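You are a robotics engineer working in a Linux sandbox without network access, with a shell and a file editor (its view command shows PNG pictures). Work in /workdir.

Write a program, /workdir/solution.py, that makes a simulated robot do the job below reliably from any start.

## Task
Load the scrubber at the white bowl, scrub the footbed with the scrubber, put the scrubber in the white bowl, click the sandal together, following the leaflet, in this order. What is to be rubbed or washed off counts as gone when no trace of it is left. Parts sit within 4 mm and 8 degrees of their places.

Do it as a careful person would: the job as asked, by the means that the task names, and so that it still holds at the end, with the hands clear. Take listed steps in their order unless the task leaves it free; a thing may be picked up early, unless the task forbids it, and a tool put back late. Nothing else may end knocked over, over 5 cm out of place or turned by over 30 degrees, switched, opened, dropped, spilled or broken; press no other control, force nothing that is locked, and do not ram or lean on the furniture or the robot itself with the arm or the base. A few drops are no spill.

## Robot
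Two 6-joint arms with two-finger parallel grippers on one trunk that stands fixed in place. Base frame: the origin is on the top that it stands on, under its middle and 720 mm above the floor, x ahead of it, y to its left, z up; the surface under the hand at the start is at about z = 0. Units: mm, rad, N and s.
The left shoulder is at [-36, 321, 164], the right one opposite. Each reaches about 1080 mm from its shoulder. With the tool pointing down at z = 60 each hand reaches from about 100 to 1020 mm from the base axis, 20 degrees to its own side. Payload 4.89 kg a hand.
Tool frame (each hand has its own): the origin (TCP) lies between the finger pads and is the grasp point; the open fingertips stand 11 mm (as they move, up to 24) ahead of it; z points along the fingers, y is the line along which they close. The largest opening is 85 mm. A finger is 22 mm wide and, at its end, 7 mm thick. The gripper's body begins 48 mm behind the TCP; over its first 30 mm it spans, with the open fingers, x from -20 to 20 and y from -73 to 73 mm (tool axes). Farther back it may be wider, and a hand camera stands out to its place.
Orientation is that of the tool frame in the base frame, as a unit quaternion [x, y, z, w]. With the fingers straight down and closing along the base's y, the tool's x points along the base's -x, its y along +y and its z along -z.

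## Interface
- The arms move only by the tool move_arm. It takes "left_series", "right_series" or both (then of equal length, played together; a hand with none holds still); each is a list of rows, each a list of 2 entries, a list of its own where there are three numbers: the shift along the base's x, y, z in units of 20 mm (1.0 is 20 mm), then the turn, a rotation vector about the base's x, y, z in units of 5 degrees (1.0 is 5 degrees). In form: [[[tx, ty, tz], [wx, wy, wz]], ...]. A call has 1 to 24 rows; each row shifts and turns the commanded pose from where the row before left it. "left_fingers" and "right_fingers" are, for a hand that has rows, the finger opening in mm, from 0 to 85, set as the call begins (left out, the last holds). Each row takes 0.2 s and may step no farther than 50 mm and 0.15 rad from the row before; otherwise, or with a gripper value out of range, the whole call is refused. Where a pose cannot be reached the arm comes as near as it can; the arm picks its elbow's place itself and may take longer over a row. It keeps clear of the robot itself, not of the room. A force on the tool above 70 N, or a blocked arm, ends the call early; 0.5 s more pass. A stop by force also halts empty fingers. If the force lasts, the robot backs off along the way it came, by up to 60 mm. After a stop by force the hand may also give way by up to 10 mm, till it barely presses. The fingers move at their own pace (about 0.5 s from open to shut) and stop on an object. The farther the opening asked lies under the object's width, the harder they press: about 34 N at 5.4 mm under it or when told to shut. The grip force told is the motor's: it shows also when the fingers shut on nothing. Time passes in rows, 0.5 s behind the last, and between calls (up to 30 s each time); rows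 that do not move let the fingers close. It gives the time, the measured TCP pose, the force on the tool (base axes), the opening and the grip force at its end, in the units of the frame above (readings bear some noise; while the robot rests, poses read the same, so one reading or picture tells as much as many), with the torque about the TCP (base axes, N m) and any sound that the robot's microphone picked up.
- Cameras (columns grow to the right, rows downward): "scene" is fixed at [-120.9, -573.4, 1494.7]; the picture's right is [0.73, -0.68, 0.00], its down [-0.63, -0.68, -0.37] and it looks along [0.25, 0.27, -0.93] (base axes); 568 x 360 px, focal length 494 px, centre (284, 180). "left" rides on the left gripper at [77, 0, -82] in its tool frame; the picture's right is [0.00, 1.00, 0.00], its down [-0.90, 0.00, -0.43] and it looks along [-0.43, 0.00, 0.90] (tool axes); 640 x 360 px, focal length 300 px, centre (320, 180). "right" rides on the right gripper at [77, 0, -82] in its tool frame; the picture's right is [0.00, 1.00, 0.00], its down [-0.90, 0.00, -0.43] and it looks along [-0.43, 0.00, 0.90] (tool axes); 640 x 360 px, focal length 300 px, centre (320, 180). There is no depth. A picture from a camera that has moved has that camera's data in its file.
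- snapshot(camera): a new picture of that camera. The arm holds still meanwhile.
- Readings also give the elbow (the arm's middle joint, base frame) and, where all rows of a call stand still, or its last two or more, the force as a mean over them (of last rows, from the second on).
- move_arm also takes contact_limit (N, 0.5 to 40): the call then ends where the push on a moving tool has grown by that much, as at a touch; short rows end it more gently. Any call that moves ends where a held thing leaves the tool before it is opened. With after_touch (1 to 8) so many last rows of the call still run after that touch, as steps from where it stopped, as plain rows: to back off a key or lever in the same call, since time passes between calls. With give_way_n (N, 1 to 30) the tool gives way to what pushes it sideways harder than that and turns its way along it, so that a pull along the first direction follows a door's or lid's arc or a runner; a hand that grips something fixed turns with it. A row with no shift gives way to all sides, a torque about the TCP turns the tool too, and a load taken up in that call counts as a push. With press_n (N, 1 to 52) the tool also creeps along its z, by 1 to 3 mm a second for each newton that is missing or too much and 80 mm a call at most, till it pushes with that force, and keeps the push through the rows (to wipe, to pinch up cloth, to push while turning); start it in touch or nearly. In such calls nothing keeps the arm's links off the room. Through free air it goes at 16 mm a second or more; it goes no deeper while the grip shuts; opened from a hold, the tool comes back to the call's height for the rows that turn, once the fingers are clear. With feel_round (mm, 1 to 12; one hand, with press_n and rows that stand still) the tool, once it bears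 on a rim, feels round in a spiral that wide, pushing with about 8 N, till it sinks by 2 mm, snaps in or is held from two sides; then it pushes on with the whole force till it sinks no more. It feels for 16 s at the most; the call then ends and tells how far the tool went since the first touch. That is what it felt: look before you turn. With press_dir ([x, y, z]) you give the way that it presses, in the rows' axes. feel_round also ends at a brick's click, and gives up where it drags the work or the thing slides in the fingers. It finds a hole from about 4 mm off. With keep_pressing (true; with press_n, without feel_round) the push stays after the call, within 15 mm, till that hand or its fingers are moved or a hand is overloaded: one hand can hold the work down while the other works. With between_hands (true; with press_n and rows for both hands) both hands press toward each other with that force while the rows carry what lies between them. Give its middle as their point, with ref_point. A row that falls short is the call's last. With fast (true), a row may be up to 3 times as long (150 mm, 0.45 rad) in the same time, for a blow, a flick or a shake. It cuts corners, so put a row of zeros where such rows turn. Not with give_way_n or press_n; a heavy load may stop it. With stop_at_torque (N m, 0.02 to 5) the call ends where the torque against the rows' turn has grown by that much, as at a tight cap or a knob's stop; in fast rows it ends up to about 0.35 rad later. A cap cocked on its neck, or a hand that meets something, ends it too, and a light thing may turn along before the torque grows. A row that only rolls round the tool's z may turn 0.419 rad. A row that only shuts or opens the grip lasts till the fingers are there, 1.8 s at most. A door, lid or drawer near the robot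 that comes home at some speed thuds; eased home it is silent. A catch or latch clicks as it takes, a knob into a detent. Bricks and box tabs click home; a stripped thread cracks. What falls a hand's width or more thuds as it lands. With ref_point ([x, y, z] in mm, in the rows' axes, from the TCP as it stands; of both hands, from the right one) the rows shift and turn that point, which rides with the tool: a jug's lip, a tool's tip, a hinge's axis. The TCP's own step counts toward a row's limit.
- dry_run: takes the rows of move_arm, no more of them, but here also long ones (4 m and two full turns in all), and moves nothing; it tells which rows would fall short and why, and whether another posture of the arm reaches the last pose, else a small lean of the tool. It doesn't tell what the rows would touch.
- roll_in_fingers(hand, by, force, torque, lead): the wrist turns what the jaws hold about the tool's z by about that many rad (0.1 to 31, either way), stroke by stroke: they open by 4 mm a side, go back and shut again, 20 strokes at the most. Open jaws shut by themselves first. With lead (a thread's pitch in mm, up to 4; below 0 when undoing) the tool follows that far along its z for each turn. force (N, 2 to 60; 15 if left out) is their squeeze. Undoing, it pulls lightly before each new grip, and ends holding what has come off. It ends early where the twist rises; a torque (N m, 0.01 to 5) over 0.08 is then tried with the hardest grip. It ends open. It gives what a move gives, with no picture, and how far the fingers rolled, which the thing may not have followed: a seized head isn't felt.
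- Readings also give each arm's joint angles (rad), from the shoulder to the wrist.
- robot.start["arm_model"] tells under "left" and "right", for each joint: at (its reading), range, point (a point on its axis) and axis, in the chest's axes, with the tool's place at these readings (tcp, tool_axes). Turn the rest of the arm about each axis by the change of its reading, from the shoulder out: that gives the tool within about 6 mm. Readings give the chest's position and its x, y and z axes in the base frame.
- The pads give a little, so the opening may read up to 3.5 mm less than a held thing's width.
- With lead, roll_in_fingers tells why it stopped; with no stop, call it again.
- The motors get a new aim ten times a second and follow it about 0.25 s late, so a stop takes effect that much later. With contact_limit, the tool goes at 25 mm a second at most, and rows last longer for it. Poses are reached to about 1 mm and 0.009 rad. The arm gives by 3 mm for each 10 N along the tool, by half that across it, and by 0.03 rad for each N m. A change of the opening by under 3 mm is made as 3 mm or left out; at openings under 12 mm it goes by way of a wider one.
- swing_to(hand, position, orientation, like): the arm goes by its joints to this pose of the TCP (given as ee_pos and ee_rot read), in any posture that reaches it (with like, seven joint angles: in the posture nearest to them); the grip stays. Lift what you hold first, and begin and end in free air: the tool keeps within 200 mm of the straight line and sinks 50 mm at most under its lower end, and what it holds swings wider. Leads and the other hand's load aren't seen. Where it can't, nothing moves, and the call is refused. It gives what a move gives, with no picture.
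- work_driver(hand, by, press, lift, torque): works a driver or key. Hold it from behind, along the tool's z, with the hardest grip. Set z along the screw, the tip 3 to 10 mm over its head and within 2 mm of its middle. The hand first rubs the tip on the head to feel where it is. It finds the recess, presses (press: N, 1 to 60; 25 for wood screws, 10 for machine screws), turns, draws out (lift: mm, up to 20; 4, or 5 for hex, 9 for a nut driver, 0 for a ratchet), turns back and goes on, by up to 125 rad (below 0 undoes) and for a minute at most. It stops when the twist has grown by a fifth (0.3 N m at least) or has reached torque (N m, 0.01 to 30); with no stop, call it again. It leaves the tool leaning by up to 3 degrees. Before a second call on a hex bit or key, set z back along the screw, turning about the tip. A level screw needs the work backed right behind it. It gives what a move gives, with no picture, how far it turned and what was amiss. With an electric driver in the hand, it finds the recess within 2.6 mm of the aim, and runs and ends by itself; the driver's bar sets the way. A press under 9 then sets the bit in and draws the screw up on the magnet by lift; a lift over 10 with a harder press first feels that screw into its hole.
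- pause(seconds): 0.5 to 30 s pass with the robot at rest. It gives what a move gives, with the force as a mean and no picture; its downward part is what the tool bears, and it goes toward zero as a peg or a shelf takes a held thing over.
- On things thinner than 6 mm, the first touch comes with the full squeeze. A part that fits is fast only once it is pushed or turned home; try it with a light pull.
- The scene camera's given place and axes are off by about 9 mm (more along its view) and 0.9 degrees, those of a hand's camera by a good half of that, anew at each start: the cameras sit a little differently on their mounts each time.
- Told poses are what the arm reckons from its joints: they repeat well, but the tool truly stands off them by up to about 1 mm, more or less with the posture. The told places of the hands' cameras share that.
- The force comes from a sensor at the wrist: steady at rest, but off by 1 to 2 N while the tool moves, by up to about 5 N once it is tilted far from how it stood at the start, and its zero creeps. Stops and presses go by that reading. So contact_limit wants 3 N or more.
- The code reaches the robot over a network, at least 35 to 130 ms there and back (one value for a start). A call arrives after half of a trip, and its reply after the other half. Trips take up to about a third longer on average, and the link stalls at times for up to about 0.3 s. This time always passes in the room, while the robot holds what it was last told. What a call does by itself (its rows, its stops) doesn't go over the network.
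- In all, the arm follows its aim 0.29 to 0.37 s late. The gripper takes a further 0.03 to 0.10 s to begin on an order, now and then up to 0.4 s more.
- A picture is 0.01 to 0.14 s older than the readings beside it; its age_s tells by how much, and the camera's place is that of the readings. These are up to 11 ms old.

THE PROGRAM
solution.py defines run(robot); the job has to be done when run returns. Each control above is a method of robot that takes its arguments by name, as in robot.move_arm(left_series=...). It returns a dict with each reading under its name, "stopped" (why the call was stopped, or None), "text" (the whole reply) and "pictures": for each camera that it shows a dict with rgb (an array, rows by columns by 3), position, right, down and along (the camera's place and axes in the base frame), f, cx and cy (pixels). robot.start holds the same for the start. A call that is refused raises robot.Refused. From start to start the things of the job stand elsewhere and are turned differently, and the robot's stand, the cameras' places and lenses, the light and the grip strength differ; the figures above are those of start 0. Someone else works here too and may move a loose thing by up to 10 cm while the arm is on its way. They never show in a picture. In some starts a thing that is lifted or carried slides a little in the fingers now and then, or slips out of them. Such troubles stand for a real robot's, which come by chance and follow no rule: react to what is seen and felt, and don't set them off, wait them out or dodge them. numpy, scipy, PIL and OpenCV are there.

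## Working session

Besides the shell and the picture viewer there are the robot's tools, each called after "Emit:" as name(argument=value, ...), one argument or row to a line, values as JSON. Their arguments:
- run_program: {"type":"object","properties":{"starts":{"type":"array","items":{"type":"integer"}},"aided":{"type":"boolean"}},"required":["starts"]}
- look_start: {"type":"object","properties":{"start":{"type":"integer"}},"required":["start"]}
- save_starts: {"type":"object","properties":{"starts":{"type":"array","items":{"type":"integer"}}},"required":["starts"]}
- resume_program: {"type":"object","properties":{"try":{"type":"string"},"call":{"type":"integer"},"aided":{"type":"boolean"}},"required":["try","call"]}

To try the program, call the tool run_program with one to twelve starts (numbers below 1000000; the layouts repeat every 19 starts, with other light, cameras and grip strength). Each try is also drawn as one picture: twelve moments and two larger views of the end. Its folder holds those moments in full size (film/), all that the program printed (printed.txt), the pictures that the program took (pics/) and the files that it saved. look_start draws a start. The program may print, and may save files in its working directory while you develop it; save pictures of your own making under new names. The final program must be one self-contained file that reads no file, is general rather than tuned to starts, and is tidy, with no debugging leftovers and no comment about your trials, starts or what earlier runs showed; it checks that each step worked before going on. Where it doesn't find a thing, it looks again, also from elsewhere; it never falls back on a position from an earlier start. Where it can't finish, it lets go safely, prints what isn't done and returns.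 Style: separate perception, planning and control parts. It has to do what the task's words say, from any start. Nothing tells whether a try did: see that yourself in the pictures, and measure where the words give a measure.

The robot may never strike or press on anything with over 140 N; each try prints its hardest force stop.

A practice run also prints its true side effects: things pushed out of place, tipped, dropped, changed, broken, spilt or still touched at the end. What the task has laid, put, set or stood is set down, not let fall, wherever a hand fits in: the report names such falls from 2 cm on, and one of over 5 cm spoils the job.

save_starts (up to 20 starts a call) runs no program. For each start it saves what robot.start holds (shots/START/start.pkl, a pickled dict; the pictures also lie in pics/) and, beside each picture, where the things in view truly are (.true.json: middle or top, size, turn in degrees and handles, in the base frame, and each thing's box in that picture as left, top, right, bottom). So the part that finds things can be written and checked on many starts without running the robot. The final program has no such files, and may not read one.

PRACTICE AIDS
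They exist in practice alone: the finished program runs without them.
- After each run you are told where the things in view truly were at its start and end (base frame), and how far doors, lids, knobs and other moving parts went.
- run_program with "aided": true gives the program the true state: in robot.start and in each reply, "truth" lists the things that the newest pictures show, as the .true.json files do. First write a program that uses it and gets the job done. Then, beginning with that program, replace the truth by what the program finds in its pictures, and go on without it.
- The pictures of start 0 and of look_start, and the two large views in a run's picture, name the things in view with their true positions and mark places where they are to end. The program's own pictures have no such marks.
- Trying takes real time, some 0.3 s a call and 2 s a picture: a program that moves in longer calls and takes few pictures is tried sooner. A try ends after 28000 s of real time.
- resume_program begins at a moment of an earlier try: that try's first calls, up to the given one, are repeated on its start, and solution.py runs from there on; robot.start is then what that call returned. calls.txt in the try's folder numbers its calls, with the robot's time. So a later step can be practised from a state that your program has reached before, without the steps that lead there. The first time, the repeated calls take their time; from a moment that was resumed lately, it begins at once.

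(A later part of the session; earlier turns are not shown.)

Emit:
run_program(
  starts=[119,122,123,126,127,128,130,131,132],
  aided=true,
)

```text
start 119: the program ran to its end; ended at 252 s after 173 calls; force stops 0; side effects: none; picture: runs/022_start119/film.png
truly, at the start (base frame, mm): scrubber middle [252.0, 115.0, 43.0], turned -60.0 degrees; white bowl middle [351.0, 268.0, 30.0], turned 108.0 degrees; footbed middle [245.0, -362.0, 22.0], turned -87.0 degrees; bowl top [351.0, 268.0, 5.0], turned 108.0 degrees; black sandal sole middle [248.0, -42.0, 15.0], turned -18.0 degrees; blue heel pad middle [443.0, -468.0, 13.0], turned 151.0 degrees; orange arch pad middle [343.0, -485.0, 14.0], turned -33.0 degrees; green ball pad middle [464.0, -377.0, 6.0], turned 162.0 degrees; wide strap middle [362.0, -236.0, 42.0], turned -87.0 degrees; narrow strap middle [366.0, -311.0, 33.0], turned -87.0 degrees; silver buckle middle [331.0, -377.0, 13.0], turned -87.0 degrees; white wipe middle [475.0, -91.0, 30.0], its own corners [[470.0, -13.0, 26.0], [408.0, -155.0, 2.0], [522.0, -179.0, 0.0], [494.0, -19.0, 24.0]], 58% lying open; black left sandal middle [642.0, -18.0, 40.0], turned 45.0 degrees; yellow tape roll middle [480.0, -48.0, 15.0], turned -50.0 degrees; yellow hand brush middle [520.0, 62.0, 12.0], turned -73.0 degrees; green screw cap middle [620.0, -610.0, 165.0], turned -90.0 degrees
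truly, at the end (base frame, mm): scrubber middle [350.0, 267.0, 48.0], turned 5.0 degrees; white bowl middle [351.0, 268.0, 30.0], turned 108.0 degrees; footbed middle [244.0, -362.0, 22.0], turned -87.0 degrees; bowl top [351.0, 268.0, 5.0], turned 108.0 degrees; black sandal sole middle [248.0, -42.0, 15.0], turned -18.0 degrees; blue heel pad middle [443.0, -468.0, 12.0], turned 151.0 degrees; orange arch pad middle [343.0, -485.0, 14.0], turned -33.0 degrees; green ball pad middle [464.0, -377.0, 6.0], turned 162.0 degrees; wide strap middle [362.0, -236.0, 42.0], turned -87.0 degrees; narrow strap middle [366.0, -311.0, 33.0], turned -87.0 degrees; silver buckle middle [331.0, -377.0, 13.0], turned -87.0 degrees; steel pump dish middle [630.0, 242.0, 95.0], slid to -0.0 (shut 0.0, open 6.0)
truly, parts that move: steel pump dish slides from 0 (shut) to 6 (open) mm: -0 at the start, -0 to -0 on the way, -0 at the end
FAULTS [('scrubber', 'lift', 1)]
Setback: the scrubber slipped out of the fingers
The job is done.

start 122: the program ran to its end; ended at 526 s after 410 calls; force stops 0; side effects: none; picture: runs/022_start122/film.png
truly, at the start (base frame, mm): scrubber middle [242.0, 155.0, 43.0], turned -89.0 degrees; white bowl middle [355.0, 314.0, 30.0], turned -91.0 degrees; footbed middle [279.0, -344.0, 22.0], turned -89.0 degrees; black sandal sole middle [261.0, -103.0, 15.0], turned 0.0 degrees; blue heel pad middle [465.0, -456.0, 14.0], turned -88.0 degrees; orange arch pad middle [370.0, -437.0, 14.0], turned -89.0 degrees; green ball pad middle [451.0, -367.0, 14.0], turned -172.0 degrees; wide strap middle [400.0, -221.0, 42.0], turned -89.0 degrees; narrow strap middle [401.0, -296.0, 33.0], turned -89.0 degrees; silver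 buckle middle [365.0, -362.0, 13.0], turned -89.0 degrees; green screw cap middle [620.0, -610.0, 165.0], turned -90.0 degrees; blue screw cap middle [630.0, -720.0, 145.0], turned -90.0 degrees; stain remover spray trigger middle [620.0, -841.0, 180.0], turned to -0.0 degrees (shut 0.0, open 20.0); yellow hand brush middle [520.0, 62.0, 12.0], turned -73.0 degrees; steel pump dish middle [630.0, 242.0, 95.0], slid to -0.0 (shut 0.0, open 6.0); black left sandal middle [642.0, -18.0, 40.0], turned 45.0 degrees
truly, at the end (base frame, mm): scrubber middle [242.0, 155.0, 43.0], turned -89.0 degrees; white bowl middle [355.0, 314.0, 30.0], turned -91.0 degrees; footbed middle [259.0, -101.0, 28.0], turned 0.0 degrees; bowl top [355.0, 314.0, 5.0], turned -91.0 degrees; black sandal sole middle [259.0, -102.0, 15.0], turned 0.0 degrees; wide strap middle [255.0, -101.0, 56.0], turned 0.0 degrees; narrow strap middle [315.0, -101.0, 47.0], turned 0.0 degrees; silver buckle middle [255.0, -101.0, 90.0], turned 0.0 degrees; steel pump dish middle [630.0, 242.0, 95.0], slid to -0.0 (shut 0.0, open 6.0)
truly, parts that move: stain remover spray trigger turns from 0 (shut) to 20 (open) degrees: -0 at the start, -0 to -0 on the way, -0 at the end; steel pump dish slides from 0 (shut) to 6 (open) mm: -0 at the start, -0 to -0 on the way, -0 at the end
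FAULTS [('green pad', 'lift', 1), ('footbed', 'lift', 1), ('narrow strap', 'lift', 1), ('buckle', 'lift', 1)]
Setback: the green pad slipped out of the fingers
Setback: the footbed slipped out of the fingers
Setback: the narrow strap slipped out of the fingers
Setback: the buckle slipped out of the fingers
Setback: the fingers did not close on the buckle
The job is done.

start 123: the program ran to its end; ended at 292 s after 187 calls; force stops 0; side effects: none; picture: runs/022_start123/film.png
truly, at the start (base frame, mm): scrubber middle [247.0, 142.0, 43.0], turned -92.0 degrees; white bowl middle [252.0, 289.0, 30.0], turned -171.0 degrees; footbed middle [267.0, -356.0, 22.0], turned -90.0 degrees; black sandal sole middle [216.0, -106.0, 15.0], turned 9.0 degrees; blue heel pad middle [433.0, -511.0, 11.0], turned 47.0 degrees; orange arch pad middle [355.0, -479.0, 14.0], turned 170.0 degrees; green ball pad middle [420.0, -390.0, 14.0], turned -90.0 degrees; wide strap middle [390.0, -235.0, 42.0], turned -90.0 degrees; narrow strap middle [390.0, -310.0, 33.0], turned -90.0 degrees; silver buckle middle [353.0, -420.0, 13.0], turned -16.0 degrees; white wipe middle [475.0, -91.0, 30.0], its own corners [[470.0, -13.0, 26.0], [408.0, -155.0, 2.0], [522.0, -179.0, 0.0], [494.0, -19.0, 24.0]], 58% lying open; horsehair polish brush middle [300.0, -880.0, 19.0], turned -78.0 degrees; yellow tape roll middle [480.0, -48.0, 15.0], turned -50.0 degrees; steel dish for used swabs middle [300.0, -700.0, 9.0], turned -2.0 degrees; yellow hand brush middle [520.0, 62.0, 12.0], turned -73.0 degrees; cream brush cup middle [310.0, -570.0, 48.0], turned -90.0 degrees
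truly, at the end (base frame, mm): scrubber middle [252.0, 287.0, 48.0], turned -45.0 degrees; white bowl middle [252.0, 289.0, 30.0], turned -171.0 degrees; footbed middle [266.0, -356.0, 22.0], turned -90.0 degrees; bowl top [252.0, 289.0, 5.0], turned -171.0 degrees; black sandal sole middle [216.0, -106.0, 15.0], turned 9.0 degrees; blue heel pad middle [433.0, -511.0, 11.0], turned 46.0 degrees; orange arch pad middle [355.0, -479.0, 14.0], turned 170.0 degrees; green ball pad middle [420.0, -390.0, 14.0], turned -90.0 degrees; wide strap middle [390.0, -235.0, 42.0], turned -90.0 degrees; narrow strap middle [390.0, -310.0, 33.0], turned -90.0 degrees; silver buckle middle [353.0, -420.0, 13.0], turned -16.0 degrees
truly, parts that move: steel pump dish slides from 0 (shut) to 6 (open) mm: -0 at the start, -0 to -0 on the way, -0 at the end
FAULTS [('scrubber', 'end', 2)]
Setback: the scrubber slipped out of the fingers
The job is done.

start 126: the program ran to its end; ended at 373 s after 270 calls; force stops 0; side effects: none; picture: runs/022_start126/film.png
truly, at the start (base frame, mm): scrubber middle [245.0, 77.0, 43.0], turned -83.0 degrees; white bowl middle [288.0, 230.0, 30.0], turned -149.0 degrees; footbed middle [281.0, -382.0, 22.0], turned -93.0 degrees; bowl top [288.0, 230.0, 5.0], turned -149.0 degrees; black sandal sole middle [236.0, -85.0, 15.0], turned 157.0 degrees; blue heel pad middle [378.0, -565.0, 6.0], turned 180.0 degrees; orange arch pad middle [438.0, -395.0, 14.0], turned 146.0 degrees; green ball pad middle [436.0, -470.0, 14.0], turned 22.0 degrees; wide strap middle [409.0, -267.0, 42.0], turned -93.0 degrees; narrow strap middle [406.0, -342.0, 33.0], turned -93.0 degrees; silver buckle middle [365.0,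 -405.0, 13.0], turned -93.0 degrees; steel dish for used swabs middle [300.0, -750.0, 9.0], turned -2.0 degrees; cream brush cup middle [310.0, -620.0, 48.0], turned -90.0 degrees; nail brush middle [450.0, -800.0, 17.0], turned -20.0 degrees; horsehair polish brush middle [300.0, -930.0, 19.0], turned -78.0 degrees; stain remover spray trigger middle [620.0, -891.0, 180.0], turned to -0.0 degrees (shut 0.0, open 20.0)
truly, at the end (base frame, mm): scrubber middle [245.0, 77.0, 43.0], turned -83.0 degrees; white bowl middle [288.0, 230.0, 30.0], turned -149.0 degrees; footbed middle [281.0, -382.0, 22.0], turned -93.0 degrees; bowl top [288.0, 230.0, 5.0], turned -149.0 degrees; black sandal sole middle [236.0, -84.0, 15.0], turned 157.0 degrees; blue heel pad middle [378.0, -565.0, 6.0], turned 180.0 degrees; orange arch pad middle [249.0, -91.0, 16.0], turned 156.0 degrees; green ball pad middle [186.0, -63.0, 16.0], turned 157.0 degrees; wide strap middle [409.0, -267.0, 42.0], turned -93.0 degrees; narrow strap middle [406.0, -342.0, 33.0], turned -93.0 degrees; silver buckle middle [365.0, -405.0, 13.0], turned -93.0 degrees
truly, parts that move: stain remover spray trigger turns from 0 (shut) to 20 (open) degrees: -0 at the start, -0 to -0 on the way, -0 at the end; steel pump dish slides from 0 (shut) to 6 (open) mm: -0 at the start, -0 to -0 on the way, -0 at the end
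FAULTS [('orange pad', 'end', 1), ('narrow strap', 'mid', 1), ('buckle', 'mid', 1)]
Setback: the orange pad slipped out of the fingers
Setback: there is no way to take the orange pad
Setback: there is no way to take the orange pad
Setback: there is no way to take the orange pad
Setback: the orange pad slipped out of the fingers
Setback: there is no way to take the orange pad
Setback: there is no way to take the orange pad
Setback: there is no way to take the orange pad
Giving up: Unfinished('a step keeps failing')
Not done: put the orange pad in; put the blue pad in; put the footbed in; put the narrow strap in; put the wide strap in; put the buckle in; look the sandal over

start 127: the program ran to its end; ended at 413 s after 337 calls; force stops 0; side effects: none; picture: runs/022_start127/film.png
truly, at the start (base frame, mm): scrubber middle [232.0, 57.0, 43.0], turned -98.0 degrees; white bowl middle [366.0, 184.0, 30.0], turned -78.0 degrees; footbed middle [291.0, -456.0, 22.0], turned -89.0 degrees; bowl top [366.0, 184.0, 5.0], turned -78.0 degrees; black sandal sole middle [218.0, -146.0, 15.0], turned -79.0 degrees; blue heel pad middle [380.0, -592.0, 14.0], turned 179.0 degrees; orange arch pad middle [384.0, -520.0, 14.0], turned -7.0 degrees; green ball pad middle [445.0, -488.0, 14.0], turned -89.0 degrees; wide strap middle [412.0, -334.0, 42.0], turned -89.0 degrees; narrow strap middle [414.0, -409.0, 33.0], turned -89.0 degrees; silver buckle middle [377.0, -474.0, 13.0], turned -89.0 degrees; steel pump dish middle [630.0, 142.0, 95.0], slid to -0.0 (shut 0.0, open 6.0); horsehair polish brush middle [300.0, -980.0, 19.0], turned -78.0 degrees; steel pump collar middle [630.0, 142.0, 48.0], turned -81.0 degrees; yellow hand brush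 middle [520.0, -38.0, 12.0], turned -73.0 degrees; pale blue toothbrush middle [415.0, -9.0, 7.0], turned 95.0 degrees
truly, at the end (base frame, mm): scrubber middle [232.0, 57.0, 43.0], turned -98.0 degrees; white bowl middle [366.0, 184.0, 30.0], turned -78.0 degrees; footbed middle [219.0, -145.0, 28.0], turned -79.0 degrees; bowl top [366.0, 184.0, 5.0], turned -78.0 degrees; black sandal sole middle [219.0, -145.0, 15.0], turned -79.0 degrees; wide strap middle [219.0, -140.0, 56.0], turned -79.0 degrees; narrow strap middle [230.0, -199.0, 47.0], turned -79.0 degrees; silver buckle middle [219.0, -140.0, 90.0], turned -79.0 degrees
truly, parts that move: steel pump dish slides from 0 (shut) to 6 (open) mm: -0 at the start, -0 to -0 on the way, -0 at the end
FAULTS [('footbed', 'end', 1), ('narrow strap', 'end', 1)]
Setback: the footbed slipped out of the fingers
Setback: the narrow strap slipped out of the fingers
The job is done.

start 128: the program ran to its end; ended at 918 s after 648 calls; force stops 0; side effects: none; picture: runs/022_start128/film.png
truly, at the start (base frame, mm): white bowl middle [302.0, 305.0, 30.0], turned 47.0 degrees; footbed middle [256.0, -329.0, 22.0], turned -90.0 degrees; bowl top [302.0, 305.0, 5.0], turned 47.0 degrees; black sandal sole middle [230.0, 9.0, 15.0], turned 16.0 degrees; blue heel pad middle [432.0, -421.0, 14.0], turned -124.0 degrees; orange arch pad middle [451.0, -512.0, 6.0], turned 108.0 degrees; green ball pad middle [409.0, -364.0, 14.0], turned -90.0 degrees; wide strap middle [380.0, -209.0, 42.0], turned -90.0 degrees; narrow strap middle [380.0, -284.0, 33.0], turned -90.0 degrees; silver buckle middle [341.0, -349.0, 13.0], turned -90.0 degrees; green screw cap middle [620.0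, -610.0, 165.0], turned -90.0 degrees; yellow hand brush middle [520.0, 62.0, 12.0], turned -73.0 degrees; blue screw cap middle [630.0, -720.0, 145.0], turned -90.0 degrees; black left sandal middle [642.0, -18.0, 40.0], turned 45.0 degrees; white wipe middle [475.0, -91.0, 30.0], its own corners [[470.0, -13.0, 26.0], [408.0, -155.0, 1.0], [522.0, -179.0, 0.0], [494.0, -19.0, 24.0]], 58% lying open; steel pump dish middle [630.0, 242.0, 95.0], slid to -0.0 (shut 0.0, open 6.0)
truly, at the end (base frame, mm): scrubber middle [258.0, 137.0, 43.0], turned -74.0 degrees; white bowl middle [302.0, 305.0, 30.0], turned 47.0 degrees; footbed middle [229.0, 8.0, 28.0], turned 16.0 degrees; bowl top [302.0, 305.0, 5.0], turned 47.0 degrees; black sandal sole middle [229.0, 8.0, 15.0], turned 16.0 degrees; wide strap middle [286.0, -73.0, 39.0], turned -41.0 degrees; narrow strap middle [283.0, 24.0, 47.0], turned 16.0 degrees; silver buckle middle [342.0, -349.0, 13.0], turned -90.0 degrees
truly, parts that move: steel pump dish slides from 0 (shut) to 6 (open) mm: -0 at the start, -0 to -0 on the way, -0 at the end; stain remover spray trigger turns from 0 (shut) to 20 (open) degrees: -0 at the start, -0 to -0 on the way, -0 at the end
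FAULTS [('wide strap', 'mid', 1), ('buckle', 'end', 1)]
Setback: the wide strap slipped out of the fingers
Setback: the wide strap is not to be seen
Setback: the wide strap is not to be seen
Setback: the wide strap is not to be seen
Setback: the wide strap is not to be seen
Setback: the wide strap is not to be seen
Setback: the wide strap is not to be seen
Setback: the wide strap is not to be seen
Giving up: Unfinished('a step keeps failing')
Not done: put the wide strap in; put the buckle in; look the sandal over

start 130: the program ran to its end; ended at 218 s after 197 calls; force stops 0; side effects: scrubber was dropped, not set down; scrubber was let fall 10 cm into its place; picture: runs/022_start130/film.png
truly, at the start (base frame, mm): scrubber middle [257.0, 164.0, 43.0], turned -70.0 degrees; footbed middle [265.0, -352.0, 22.0], turned -86.0 degrees; black sandal sole middle [304.0, -38.0, 15.0], turned -87.0 degrees; blue heel pad middle [427.0, -450.0, 14.0], turned -86.0 degrees; orange arch pad middle [357.0, -428.0, 14.0], turned -74.0 degrees; green ball pad middle [458.0, -371.0, 13.0], turned 52.0 degrees; wide strap middle [379.0, -223.0, 42.0], turned -86.0 degrees; narrow strap middle [384.0, -298.0, 33.0], turned -86.0 degrees; silver buckle middle [351.0, -366.0, 13.0], turned -86.0 degrees; yellow hand brush middle [520.0, 62.0, 12.0], turned -73.0 degrees; black left sandal middle [642.0, -18.0, 40.0], turned 45.0 degrees; white wipe middle [475.0, -91.0, 30.0], its own corners [[470.0, -13.0, 26.0], [408.0, -155.0, 2.0], [522.0, -179.0, 0.0], [494.0, -19.0, 24.0]], 58% lying open; green screw cap middle [620.0, -610.0, 165.0], turned -90.0 degrees; yellow tape roll middle [480.0, -48.0, 15.0], turned -50.0 degrees; steel pump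 dish middle [630.0, 242.0, 95.0], slid to -0.0 (shut 0.0, open 6.0); cream brush cup middle [310.0, -570.0, 48.0], turned -90.0 degrees
truly, at the end (base frame, mm): scrubber middle [327.0, 278.0, 24.0], turned -62.0 degrees; white bowl middle [327.0, 277.0, 30.0], turned 89.0 degrees; footbed middle [265.0, -352.0, 22.0], turned -86.0 degrees; bowl top [327.0, 277.0, 5.0], turned 89.0 degrees; black sandal sole middle [304.0, -38.0, 15.0], turned -87.0 degrees; blue heel pad middle [427.0, -450.0, 14.0], turned -86.0 degrees; orange arch pad middle [357.0, -428.0, 14.0], turned -74.0 degrees; green ball pad middle [458.0, -371.0, 13.0], turned 52.0 degrees; wide strap middle [379.0, -223.0, 42.0], turned -86.0 degrees; narrow strap middle [384.0, -298.0, 33.0], turned -86.0 degrees; silver buckle middle [351.0, -366.0, 13.0], turned -86.0 degrees; steel pump dish middle [630.0, 242.0, 95.0], slid to -0.0 (shut 0.0, open 6.0)
truly, parts that move: steel pump dish slides from 0 (shut) to 6 (open) mm: -0 at the start, -0 to -0 on the way, -0 at the end
FAULTS [('scrubber', 'end', 1)]
Setback: the scrubber slipped out of the fingers
Setback: there is no way to take the scrubber
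Setback: there is no way to take the scrubber
Setback: there is no way to take the scrubber
Setback: there is no way to take the scrubber
Setback: there is no way to take the scrubber
Setback: there is no way to take the scrubber
Setback: there is no way to take the scrubber
Giving up: Unfinished('a step keeps failing')
Not done: load the scrubber and scrub the footbed; put the scrubber in the white bowl

start 131: the program ran to its end; ended at 504 s after 414 calls; force stops 0; side effects: wipe was pushed out of place; picture: runs/022_start131/film.png
truly, at the start (base frame, mm): scrubber middle [252.0, 142.0, 43.0], turned -90.0 degrees; white bowl middle [305.0, 304.0, 30.0], turned -68.0 degrees; footbed middle [276.0, -346.0, 22.0], turned -89.0 degrees; bowl top [305.0, 304.0, 5.0], turned -68.0 degrees; black sandal sole middle [230.0, -41.0, 15.0], turned -83.0 degrees; blue heel pad middle [454.0, -484.0, 14.0], turned -34.0 degrees; orange arch pad middle [366.0, -439.0, 14.0], turned -89.0 degrees; green ball pad middle [444.0, -408.0, 14.0], turned -155.0 degrees; wide strap middle [398.0, -223.0, 42.0], turned -89.0 degrees; narrow strap middle [399.0, -298.0, 33.0], turned -89.0 degrees; silver buckle middle [362.0, -364.0, 13.0], turned -89.0 degrees; white wipe middle [475.0, -91.0, 30.0], its own corners [[470.0, -13.0, 26.0], [408.0, -155.0, 2.0], [522.0, -179.0, 0.0], [494.0, -19.0, 24.0]], 58% lying open; yellow tape roll middle [480.0, -48.0, 15.0], turned -50.0 degrees; stain remover spray trigger middle [620.0, -841.0, 180.0], turned to -0.0 degrees (shut 0.0, open 20.0); yellow hand brush middle [520.0, 62.0, 12.0], turned -73.0 degrees; horsehair polish brush middle [300.0, -880.0, 19.0], turned -78.0 degrees
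truly, at the end (base frame, mm): scrubber middle [252.0, 142.0, 43.0], turned -90.0 degrees; white bowl middle [305.0, 304.0, 30.0], turned -68.0 degrees; footbed middle [230.0, -40.0, 31.0], turned -82.0 degrees; bowl top [305.0, 304.0, 5.0], turned -68.0 degrees; black sandal sole middle [230.0, -40.0, 15.0], turned -83.0 degrees; wide strap middle [230.0, -35.0, 56.0], turned -83.0 degrees; narrow strap middle [238.0, -95.0, 47.0], turned -82.0 degrees; silver buckle middle [86.0, -27.0, 5.0], turned -23.0 degrees; steel pump dish middle [630.0, 242.0, 95.0], slid to -0.0 (shut 0.0, open 6.0)
truly, parts that move: stain remover spray trigger turns from 0 (shut) to 20 (open) degrees: -0 at the start, -0 to -0 on the way, -0 at the end; steel pump dish slides from 0 (shut) to 6 (open) mm: -0 at the start, -0 to -0 on the way, -0 at the end
FAULTS [('blue pad', 'mid', 1), ('footbed', 'mid', 1), ('wide strap', 'lift', 1)]
Setback: the blue pad slipped out of the fingers
Setback: the footbed slipped out of the fingers
Setback: the wide strap slipped out of the fingers
Setback: the wide strap slipped out of the fingers
Setback: the buckle slipped out of the fingers
Giving up: ZeroDivisionError("Weights sum to zero, can't be normalized")
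Not done: put the buckle in; look the sandal over

start 132: the program ran to its end; ended at 258 s after 203 calls; force stops 0; side effects: scrubber was dropped, not set down; scrubber was let fall 13 cm into its place; picture: runs/022_start132/film.png
truly, at the start (base frame, mm): scrubber middle [246.0, 116.0, 43.0], turned -75.0 degrees; white bowl middle [361.0, 282.0, 30.0], turned 40.0 degrees; footbed middle [240.0, -341.0, 22.0], turned -93.0 degrees; black sandal sole middle [235.0, -84.0, 15.0], turned 164.0 degrees; blue heel pad middle [389.0, -458.0, 14.0], turned -93.0 degrees; orange arch pad middle [323.0, -440.0, 14.0], turned -93.0 degrees; green ball pad middle [393.0, -367.0, 14.0], turned -55.0 degrees; wide strap middle [369.0, -227.0, 42.0], turned -93.0 degrees; narrow strap middle [365.0, -302.0, 33.0], turned -93.0 degrees; silver buckle middle [324.0, -364.0, 13.0], turned -93.0 degrees; yellow hand brush middle [520.0, 62.0, 12.0], turned -73.0 degrees; white wipe middle [475.0, -91.0, 30.0], its own corners [[470.0, -13.0, 26.0], [408.0, -155.0, 2.0], [522.0, -179.0, 0.0], [494.0, -19.0, 24.0]], 58% lying open; black left sandal middle [642.0, -18.0, 40.0], turned 45.0 degrees; yellow tape roll middle [480.0, -48.0, 15.0], turned -50.0 degrees; steel pump dish middle [630.0, 242.0, 95.0], slid to -0.0 (shut 0.0, open 6.0); steel pump collar middle [630.0, 242.0, 48.0], turned -81.0 degrees
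truly, at the end (base frame, mm): scrubber middle [304.0, 48.0, 15.0], turned -129.0 degrees; white bowl middle [361.0, 282.0, 30.0], turned 40.0 degrees; footbed middle [240.0, -341.0, 22.0], turned -93.0 degrees; bowl top [361.0, 282.0, 5.0], turned 40.0 degrees; black sandal sole middle [235.0, -84.0, 15.0], turned 164.0 degrees; blue heel pad middle [389.0, -458.0, 14.0], turned -93.0 degrees; orange arch pad middle [323.0, -440.0, 14.0], turned -93.0 degrees; green ball pad middle [393.0, -367.0, 14.0], turned -55.0 degrees; wide strap middle [369.0, -227.0, 42.0], turned -93.0 degrees; narrow strap middle [365.0, -302.0, 33.0], turned -93.0 degrees; silver buckle middle [324.0, -364.0, 13.0], turned -93.0 degrees; steel pump dish middle [630.0, 242.0, 95.0], slid to -0.0 (shut 0.0, open 6.0)
truly, parts that move: steel pump dish slides from 0 (shut) to 6 (open) mm: -0 at the start, -0 to -0 on the way, -0 at the end; stain remover spray trigger turns from 0 (shut) to 20 (open) degrees: -0 at the start, -0 to -0 on the way, -0 at the end
FAULTS [('scrubber', 'mid', 2)]
Setback: the scrubber slipped out of the fingers
Setback: there is no way to take the scrubber
Setback: there is no way to take the scrubber
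Setback: there is no way to take the scrubber
Setback: there is no way to take the scrubber
Setback: there is no way to take the scrubber
Setback: there is no way to take the scrubber
Setback: there is no way to take the scrubber
Giving up: Unfinished('a step keeps failing')
Not done: load the scrubber and scrub the footbed; put the scrubber in the white bowl
```

```bash
cd /workdir; F='force on the tool changed|in hand|follow sole True'; sed -n '/INJECT/,$p' runs/022_start131/log.txt | grep -vE "$F" | cut -c1-150 | head -75
```

```text
117/27  INJECT ('blue pad', 'mid', 1)
120/27  PRINT Setback: the blue pad slipped out of the fingers
137/31  find blue pad True [sup 0.96 n183 (448.5 -153.8 1.1 | -1.2 4.7 -98.1)] 
142/32  follow blue pad True [sup 0.94 n80 (448.8 -154.7 1.6 | 0.0 0.0 -99.1)] moved 1.0 4.9
145/32  grip blue pad (448.8 -154.7 26.7 | -180.0 0.0 -99.1) 0.3 36.8 20.0 [-0.5, -0.4, 0.8]
160/36  felt [-0.5, 0.3, 1.3] [-0.2, -0.7, 0.0] False
163/36  pressed [0.1, 0.5, -0.7] [-0.3, -0.5, 1.2] False
167/37  follow blue pad True [sup 0.78 n78 (220.1 36.0 10.6 | -0.0 0.0 96.5)] moved 1.5 0.8
167/37  seated blue pad True 1.4 0.1
167/37  PRINT Done: put the blue pad in
174/38  follow footbed True [sup 0.98 n276 (276.2 -345.2 14.5 | 0.0 -0.0 -89.3)] moved 1.7 0.8
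177/38  grip footbed (275.8 -311.2 37.7 | 180.0 0.0 90.7) 2.0 48.8 13.9 [-0.4, 0.5, 2.5]
181/39  INJECT ('footbed', 'mid', 1)
184/39  PRINT Setback: the footbed slipped out of the fingers
201/43  find footbed True [sup 0.90 n756 (295.6 -184.8 25.7 | -4.4 3.2 -88.1)] 
206/44  follow footbed True [sup 0.95 n275 (295.5 -185.0 25.6 | -4.9 3.0 -88.2)] moved 0.3 0.5
209/44  grip footbed (296.4 -152.2 50.4 | -175.1 -3.0 91.8) 0.5 48.8 13.7 [1.1, -2.5, 2.8]
224/48  felt [0.4, -0.1, 1.8] [-1.0, -0.2, 0.6] False
227/48  pressed [0.4, -0.3, 1.3] [-1.7, -1.1, 1.7] False
231/49  follow footbed True [sup 0.89 n273 (229.0 -40.0 24.1 | 0.4 1.4 -82.7)] moved 3.5 1.5
231/49  seated footbed True 3.5 1.5
231/49  PRINT Done: put the footbed in
238/50  follow narrow strap True [sup 0.88 n157 (398.8 -297.7 6.5 | 0.0 0.0 90.9)] moved 0.7 1.0
241/50  grip narrow strap (398.8 -297.7 58.0 | -180.0 -0.0 -179.1) 0.4 22.8 6.5 [-0.9, -0.9, 2.6]
257/54  felt [-0.3, 0.4, 5.0] [-0.2, -0.7, -0.1] False
258/54     ~ ['heard: snap']
260/54  pressed [0.4, -0.3, -2.7] [-0.4, -0.4, -1.9] True
264/55  follow sole False [sup 0.48 n708 (230.4 -38.8 -0.7 | -0.0 -0.0 -82.5)] moved 0.5 0.2
264/55  follow narrow strap True [sup 0.68 n151 (236.0 -94.5 21.9 | -0.0 -0.0 -82.3)] moved 1.2 0.4
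264/55  seated narrow strap True 1.2 0.4
264/55  PRINT Done: put the narrow strap in
269/56  follow wide strap True [sup 0.86 n180 (397.7 -222.5 7.4 | 0.0 0.0 91.0)] moved 0.5 0.5
272/56  grip wide strap (397.7 -222.5 70.5 | -180.0 -0.0 -179.0) 0.5 36.4 4.2 [-1.4, -1.3, 2.8]
273/56     ~ ['stopped in row 5 (right hand): the held thing left the tool; the commanded pose is now the measured one']
273/56  PRINT Setback: the wide strap slipped out of the fingers
290/60  find wide strap True [sup 0.88 n527 (397.4 -222.6 8.0 | 0.0 -0.3 -89.2)] 
295/61  follow wide strap True [sup 0.87 n188 (397.2 -222.1 7.5 | -0.0 0.0 -89.1)] moved 0.7 0.3
298/61  grip wide strap (397.2 -222.1 70.6 | 180.0 -0.0 -179.1) 0.3 35.6 4.8 [-1.2, -1.0, 3.4]
299/61  INJECT ('wide strap', 'lift', 1)
301/61  PRINT Setback: the wide strap slipped out of the fingers
318/65  find wide strap True [sup 0.88 n527 (397.1 -222.6 8.4 | -0.0 0.3 90.9)] 
323/66  follow wide strap True [sup 0.89 n180 (397.1 -222.1 8.0 | 0.0 -0.0 91.1)] moved 0.6 0.3
326/66  grip wide strap (397.1 -222.1 71.0 | 180.0 -0.0 -178.9) 0.2 35.6 4.6 [-0.9, -0.9, 3.6]
341/70  felt [0.2, -0.4, 7.6] [-0.4, -0.4, -0.1] False
342/70     ~ ['heard: snap']
344/70  pressed [-0.1, -0.2, -0.2] [-0.4, -0.5, 0.6] True
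348/71  follow sole False [sup 0.30 n626 (230.3 -39.4 -0.1 | -0.0 -0.0 -82.5)] moved 1.2 0.1
348/71  follow wide strap True [sup 0.58 n183 (230.0 -34.5 22.1 | -0.0 -0.0 -82.8)] moved 0.9 0.2
348/71  seated wide strap True 0.9 0.2
348/71  PRINT Done: put the wide strap in
353/72  follow buckle True [sup 0.91 n131 (362.8 -362.8 6.7 | 0.0 -0.0 91.1)] moved 1.6 2.5
356/72  grip buckle (362.8 -362.8 32.0 | 180.0 -0.0 -178.9) 0.1 32.0 31.0 [-0.4, -0.3, 0.5]
366/75  follow sole False [sup 0.50 n1091 (230.4 -38.6 -0.1 | -0.0 -0.0 -82.7)] moved 0.7 0.1
368/75     ~ ['heard: thud', 'stopped in row 8 (right hand): the held thing left the tool; the commanded pose is now the measured one']
368/75  PRINT Setback: the buckle slipped out of the fingers
384/79  find buckle True [sup 0.93 n294 (85.4 -27.2 -0.3 | -4.8 -2.0 -22.5)] 
412/83  Traceback (most recent call last):
  File "/workdir/dev/lib.py", line 1844, in run
    job.attempt(steps[0][1])
    ~~~~~~~~~~~^^^^^^^^^^^^^
  File "/workdir/dev/lib.py", line 1389, in attempt
    return step()
  File "/workdir/dev/lib.py", line 1758, in mount
    self.fetch(part, goals, ["left", "right"] if part is FOOTBED else ["right", "left"])
    ~~~~~~~~~~^^^^^^^^^^^^^^^^^^^^^^^^^^^^^^^^^^^^^^^^^^^^^^^^^^^^^^^^^^^^^^^^^^^^^^^^^^
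  File "/workdir/dev/lib.py", line 1571, in fetch
    self.lay_ready(thing, sides)
    ~~~~~~~~~~~~~~^^^^^^^^^^^^^^
  File "/workdir/dev/lib.py", line 1590, in lay_ready
    self.look_for(thing)
    ~~~~~~~~~~~~~^^^^^^^
  File "/workdir/dev/lib.py", line 1483, in look_for
    if views and scene.find(thing, views, [(at - 160, at + 160) for at in spot[:2]]):
                 ~~~~~~~~~~^^^^^^^^^^^^^^^^^^^^^^^^^^^^^^^^^^^^^^^^^^^^^^^^^^^^^^^^^
  File "/workdir/dev/devrun.py", line 45, in g
```

View /workdir/runs/022_start131/film.png

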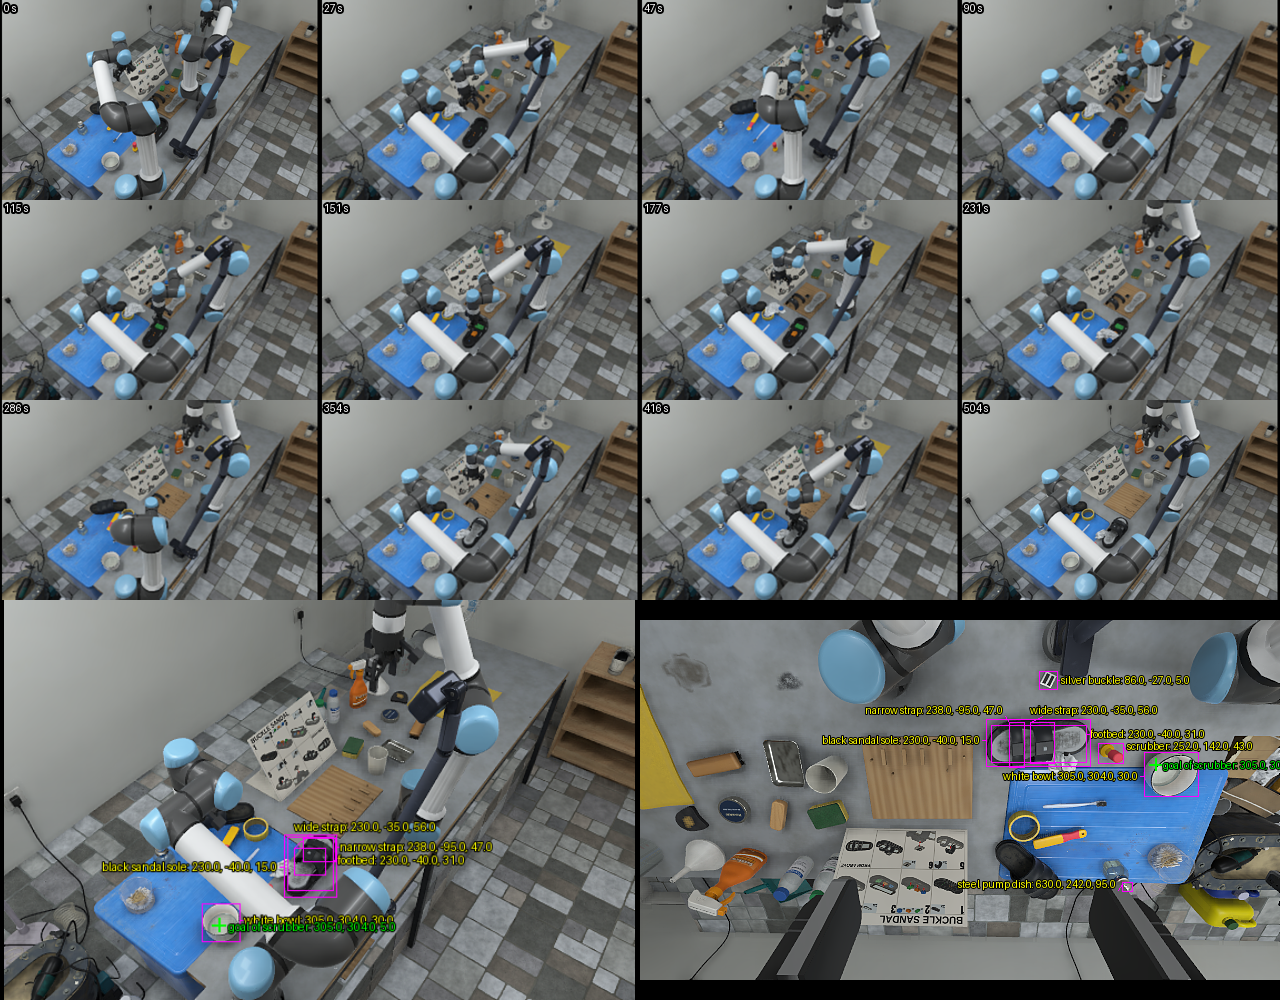

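```bash
cd /workdir; ls; wc -l src/*.py; cat build.sh; cat dev/cfg.py; cat dev/stub.py; cat dev/devrun.py
```

```text
build.sh
dev
pics
runs
shots
solution.py
src
start0
v
  104 src/a_geometry.py
  237 src/b_models.py
  556 src/c_perception.py
  283 src/d_planning.py
  158 src/e_control.py
  512 src/f_job.py
 1850 total
#!/bin/bash
cd /workdir; cat src/[a-z]_*.py > dev/lib.py
[ "$1" = final ] && cp dev/lib.py solution.py
exit 0
SKIP=[]
MAXSB=8
A=['scrub']; S=['pad','put the footbed','strap','buckle','over']
QUEUE=[(S,[('scrubber','lift',1)]),
(S,[('scrubber','mid',2)]),
(S,[('scrubber','end',1)]),
(S,[('scrubber','end',2)]),
(A,[('green pad','lift',1),('footbed','lift',1),('narrow strap','lift',1),('buckle','lift',1)]),
(A,[('blue pad','mid',1),('footbed','mid',1),('wide strap','lift',1)]),
(A,[('orange pad','end',1),('narrow strap','mid',1),('buckle','mid',1)]),
(A,[('wide strap','mid',1),('buckle','end',1)]),
(A,[('footbed','end',1),('narrow strap','end',1)]),
]
import sys
sys.path.insert(0,'/workdir/dev')
import devrun
def run(robot): devrun.run(robot)
"""development wrapper: records all replies and traces"""
import sys,pickle,time,traceback,builtins
sys.path.insert(0,'/workdir/dev')
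import numpy as np, lib
class DevCap(BaseException): pass
class Rec:
    def __init__(s,robot): s.r=robot; s.start=robot.start; s.Refused=robot.Refused; s.log=[]; s.truth={}; s.n=0; s.pics=0; s.note(robot.start)
    def note(s,d):
        for t in d.get('truth',[]) or []: s.truth[t['name']]=t
    def __getattr__(s,name):
        def f(**k):
            d=getattr(s.r,name)(**k); s.log.append((name,k,d)); s.note(d); s.n+=1; s.pics+=name=='snapshot'
            if name=='move_arm' and (d['stopped'] or 'heard' in d['text'] or 'short' in d['text']):
                out('   ~',[l[:110] for l in d['text'].split('\n') if l.startswith(('stopped','heard')) or 'short' in l])
            return d
        return f
def fmt(a):
    if isinstance(a,lib.Fit): return f'[sup {a.support:.2f} n{a.seen} {fmt(a.pose)}'+(f' sq{a.squash:.2f}]' if abs(a.squash)>.002 else ']')
    if isinstance(a,lib.View): return 'view'
    if isinstance(a,np.ndarray) and a.shape==(4,4): return '('+' '.join(f'{x:.1f}' for x in a[:3,3])+' | '+' '.join(f'{x:.1f}' for x in lib.Rotation.from_matrix(a[:3,:3]).as_euler('xyz',degrees=True))+')'
    if isinstance(a,np.ndarray): return str(a.round(1).tolist())
    if isinstance(a,float): return f'{a:.1f}'
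    return str(a)
REC=None; F=None
def out(*w):
    F.write(f'{REC.n:3d}/{REC.pics-1:<3d} '+' '.join(fmt(a) for a in w)+'\n'); F.flush()
def hook(rec,f):
    global REC,F
    REC,F=rec,f
    lib.trace=out
    def pr(*w):
        if str(w[0]).startswith('Giving'): out(traceback.format_exc())
        out('PRINT',*w)
        if str(w[0]).startswith('Setback'):
            import cfg; rec.sb=rec.__dict__.get('sb',0)+1
            if rec.sb>cfg.MAXSB: builtins.print(*w); raise DevCap('dev cap')
        if not str(w[0]).startswith('Done'): builtins.print(*w)
    lib.print=pr
    o=lib.is_clear
    for name in('find','follow'):
        def wrap(fn,name=name):
            def g(self,thing,*a,**k):
                seen=[]; lib.is_clear=lambda fit,s:(seen.append(fit),o(fit,s))[1]
                before=self.poses.get(thing); t=time.process_time()
                try: r=fn(self,thing,*a,**k)
                finally: lib.is_clear=o
                out(name,thing.name,r,seen[-1],'' if before is None else 'moved %.1f %.1f'%lib.gap(before,seen[-1].pose)); return r
            return g
        setattr(lib.Scene,name,wrap(getattr(lib.Scene,name)))
def run(robot,main=None):
    rec=Rec(robot); hook(rec,open('log.txt','w')); t=time.time()
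    import cfg
    import os
    faults=[]
    for i,(skip,fl) in enumerate(getattr(cfg,'QUEUE',[])):
        try: os.mkdir(f'/workdir/dev/queue/{i}')
        except FileExistsError: continue
        cfg.SKIP=skip; faults=list(fl); print('FAULTS',fl); out('FAULTS',skip,fl); break
    call=lib.Arm.call; count={}
    def faulty(self,poses,fingers=None,**o):
        T=self.load
        if T and not o:
            far=lib.gap(self.pose,poses[-1])[0]>100
            for f in faults:
                if f[0]!=T.name: continue
                if f[1]=='lift' and len(poses)==1 or f[1] in('mid','end') and far:
                    count[f]=count.get(f,0)+1
                    if count[f]<f[2]: continue
                    faults.remove(f); out('INJECT',f)
                    if far: call(self,poses[:len(poses)//2+1] if f[1]=='mid' else poses)
                    self.load=None; call(self,[self.pose]*4,self.grip.width+14); self.load=T
                    return call(self,[self.pose]*4,self.grip.width-7.5)
        return call(self,poses,fingers,**o)
    lib.Arm.call=faulty
    steps=lib.Job.steps
    lib.Job.steps=lambda self:[s for s in steps(self) if not any(w in s[0] for w in cfg.SKIP)]
    try: (main or lib.run)(rec)
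    except BaseException: out(traceback.format_exc()); print(traceback.format_exc()[-500:])
    out('real',time.time()-t,'cpu',time.process_time())
    pickle.dump((rec.start,rec.log),open('replies.pkl','wb'))
```

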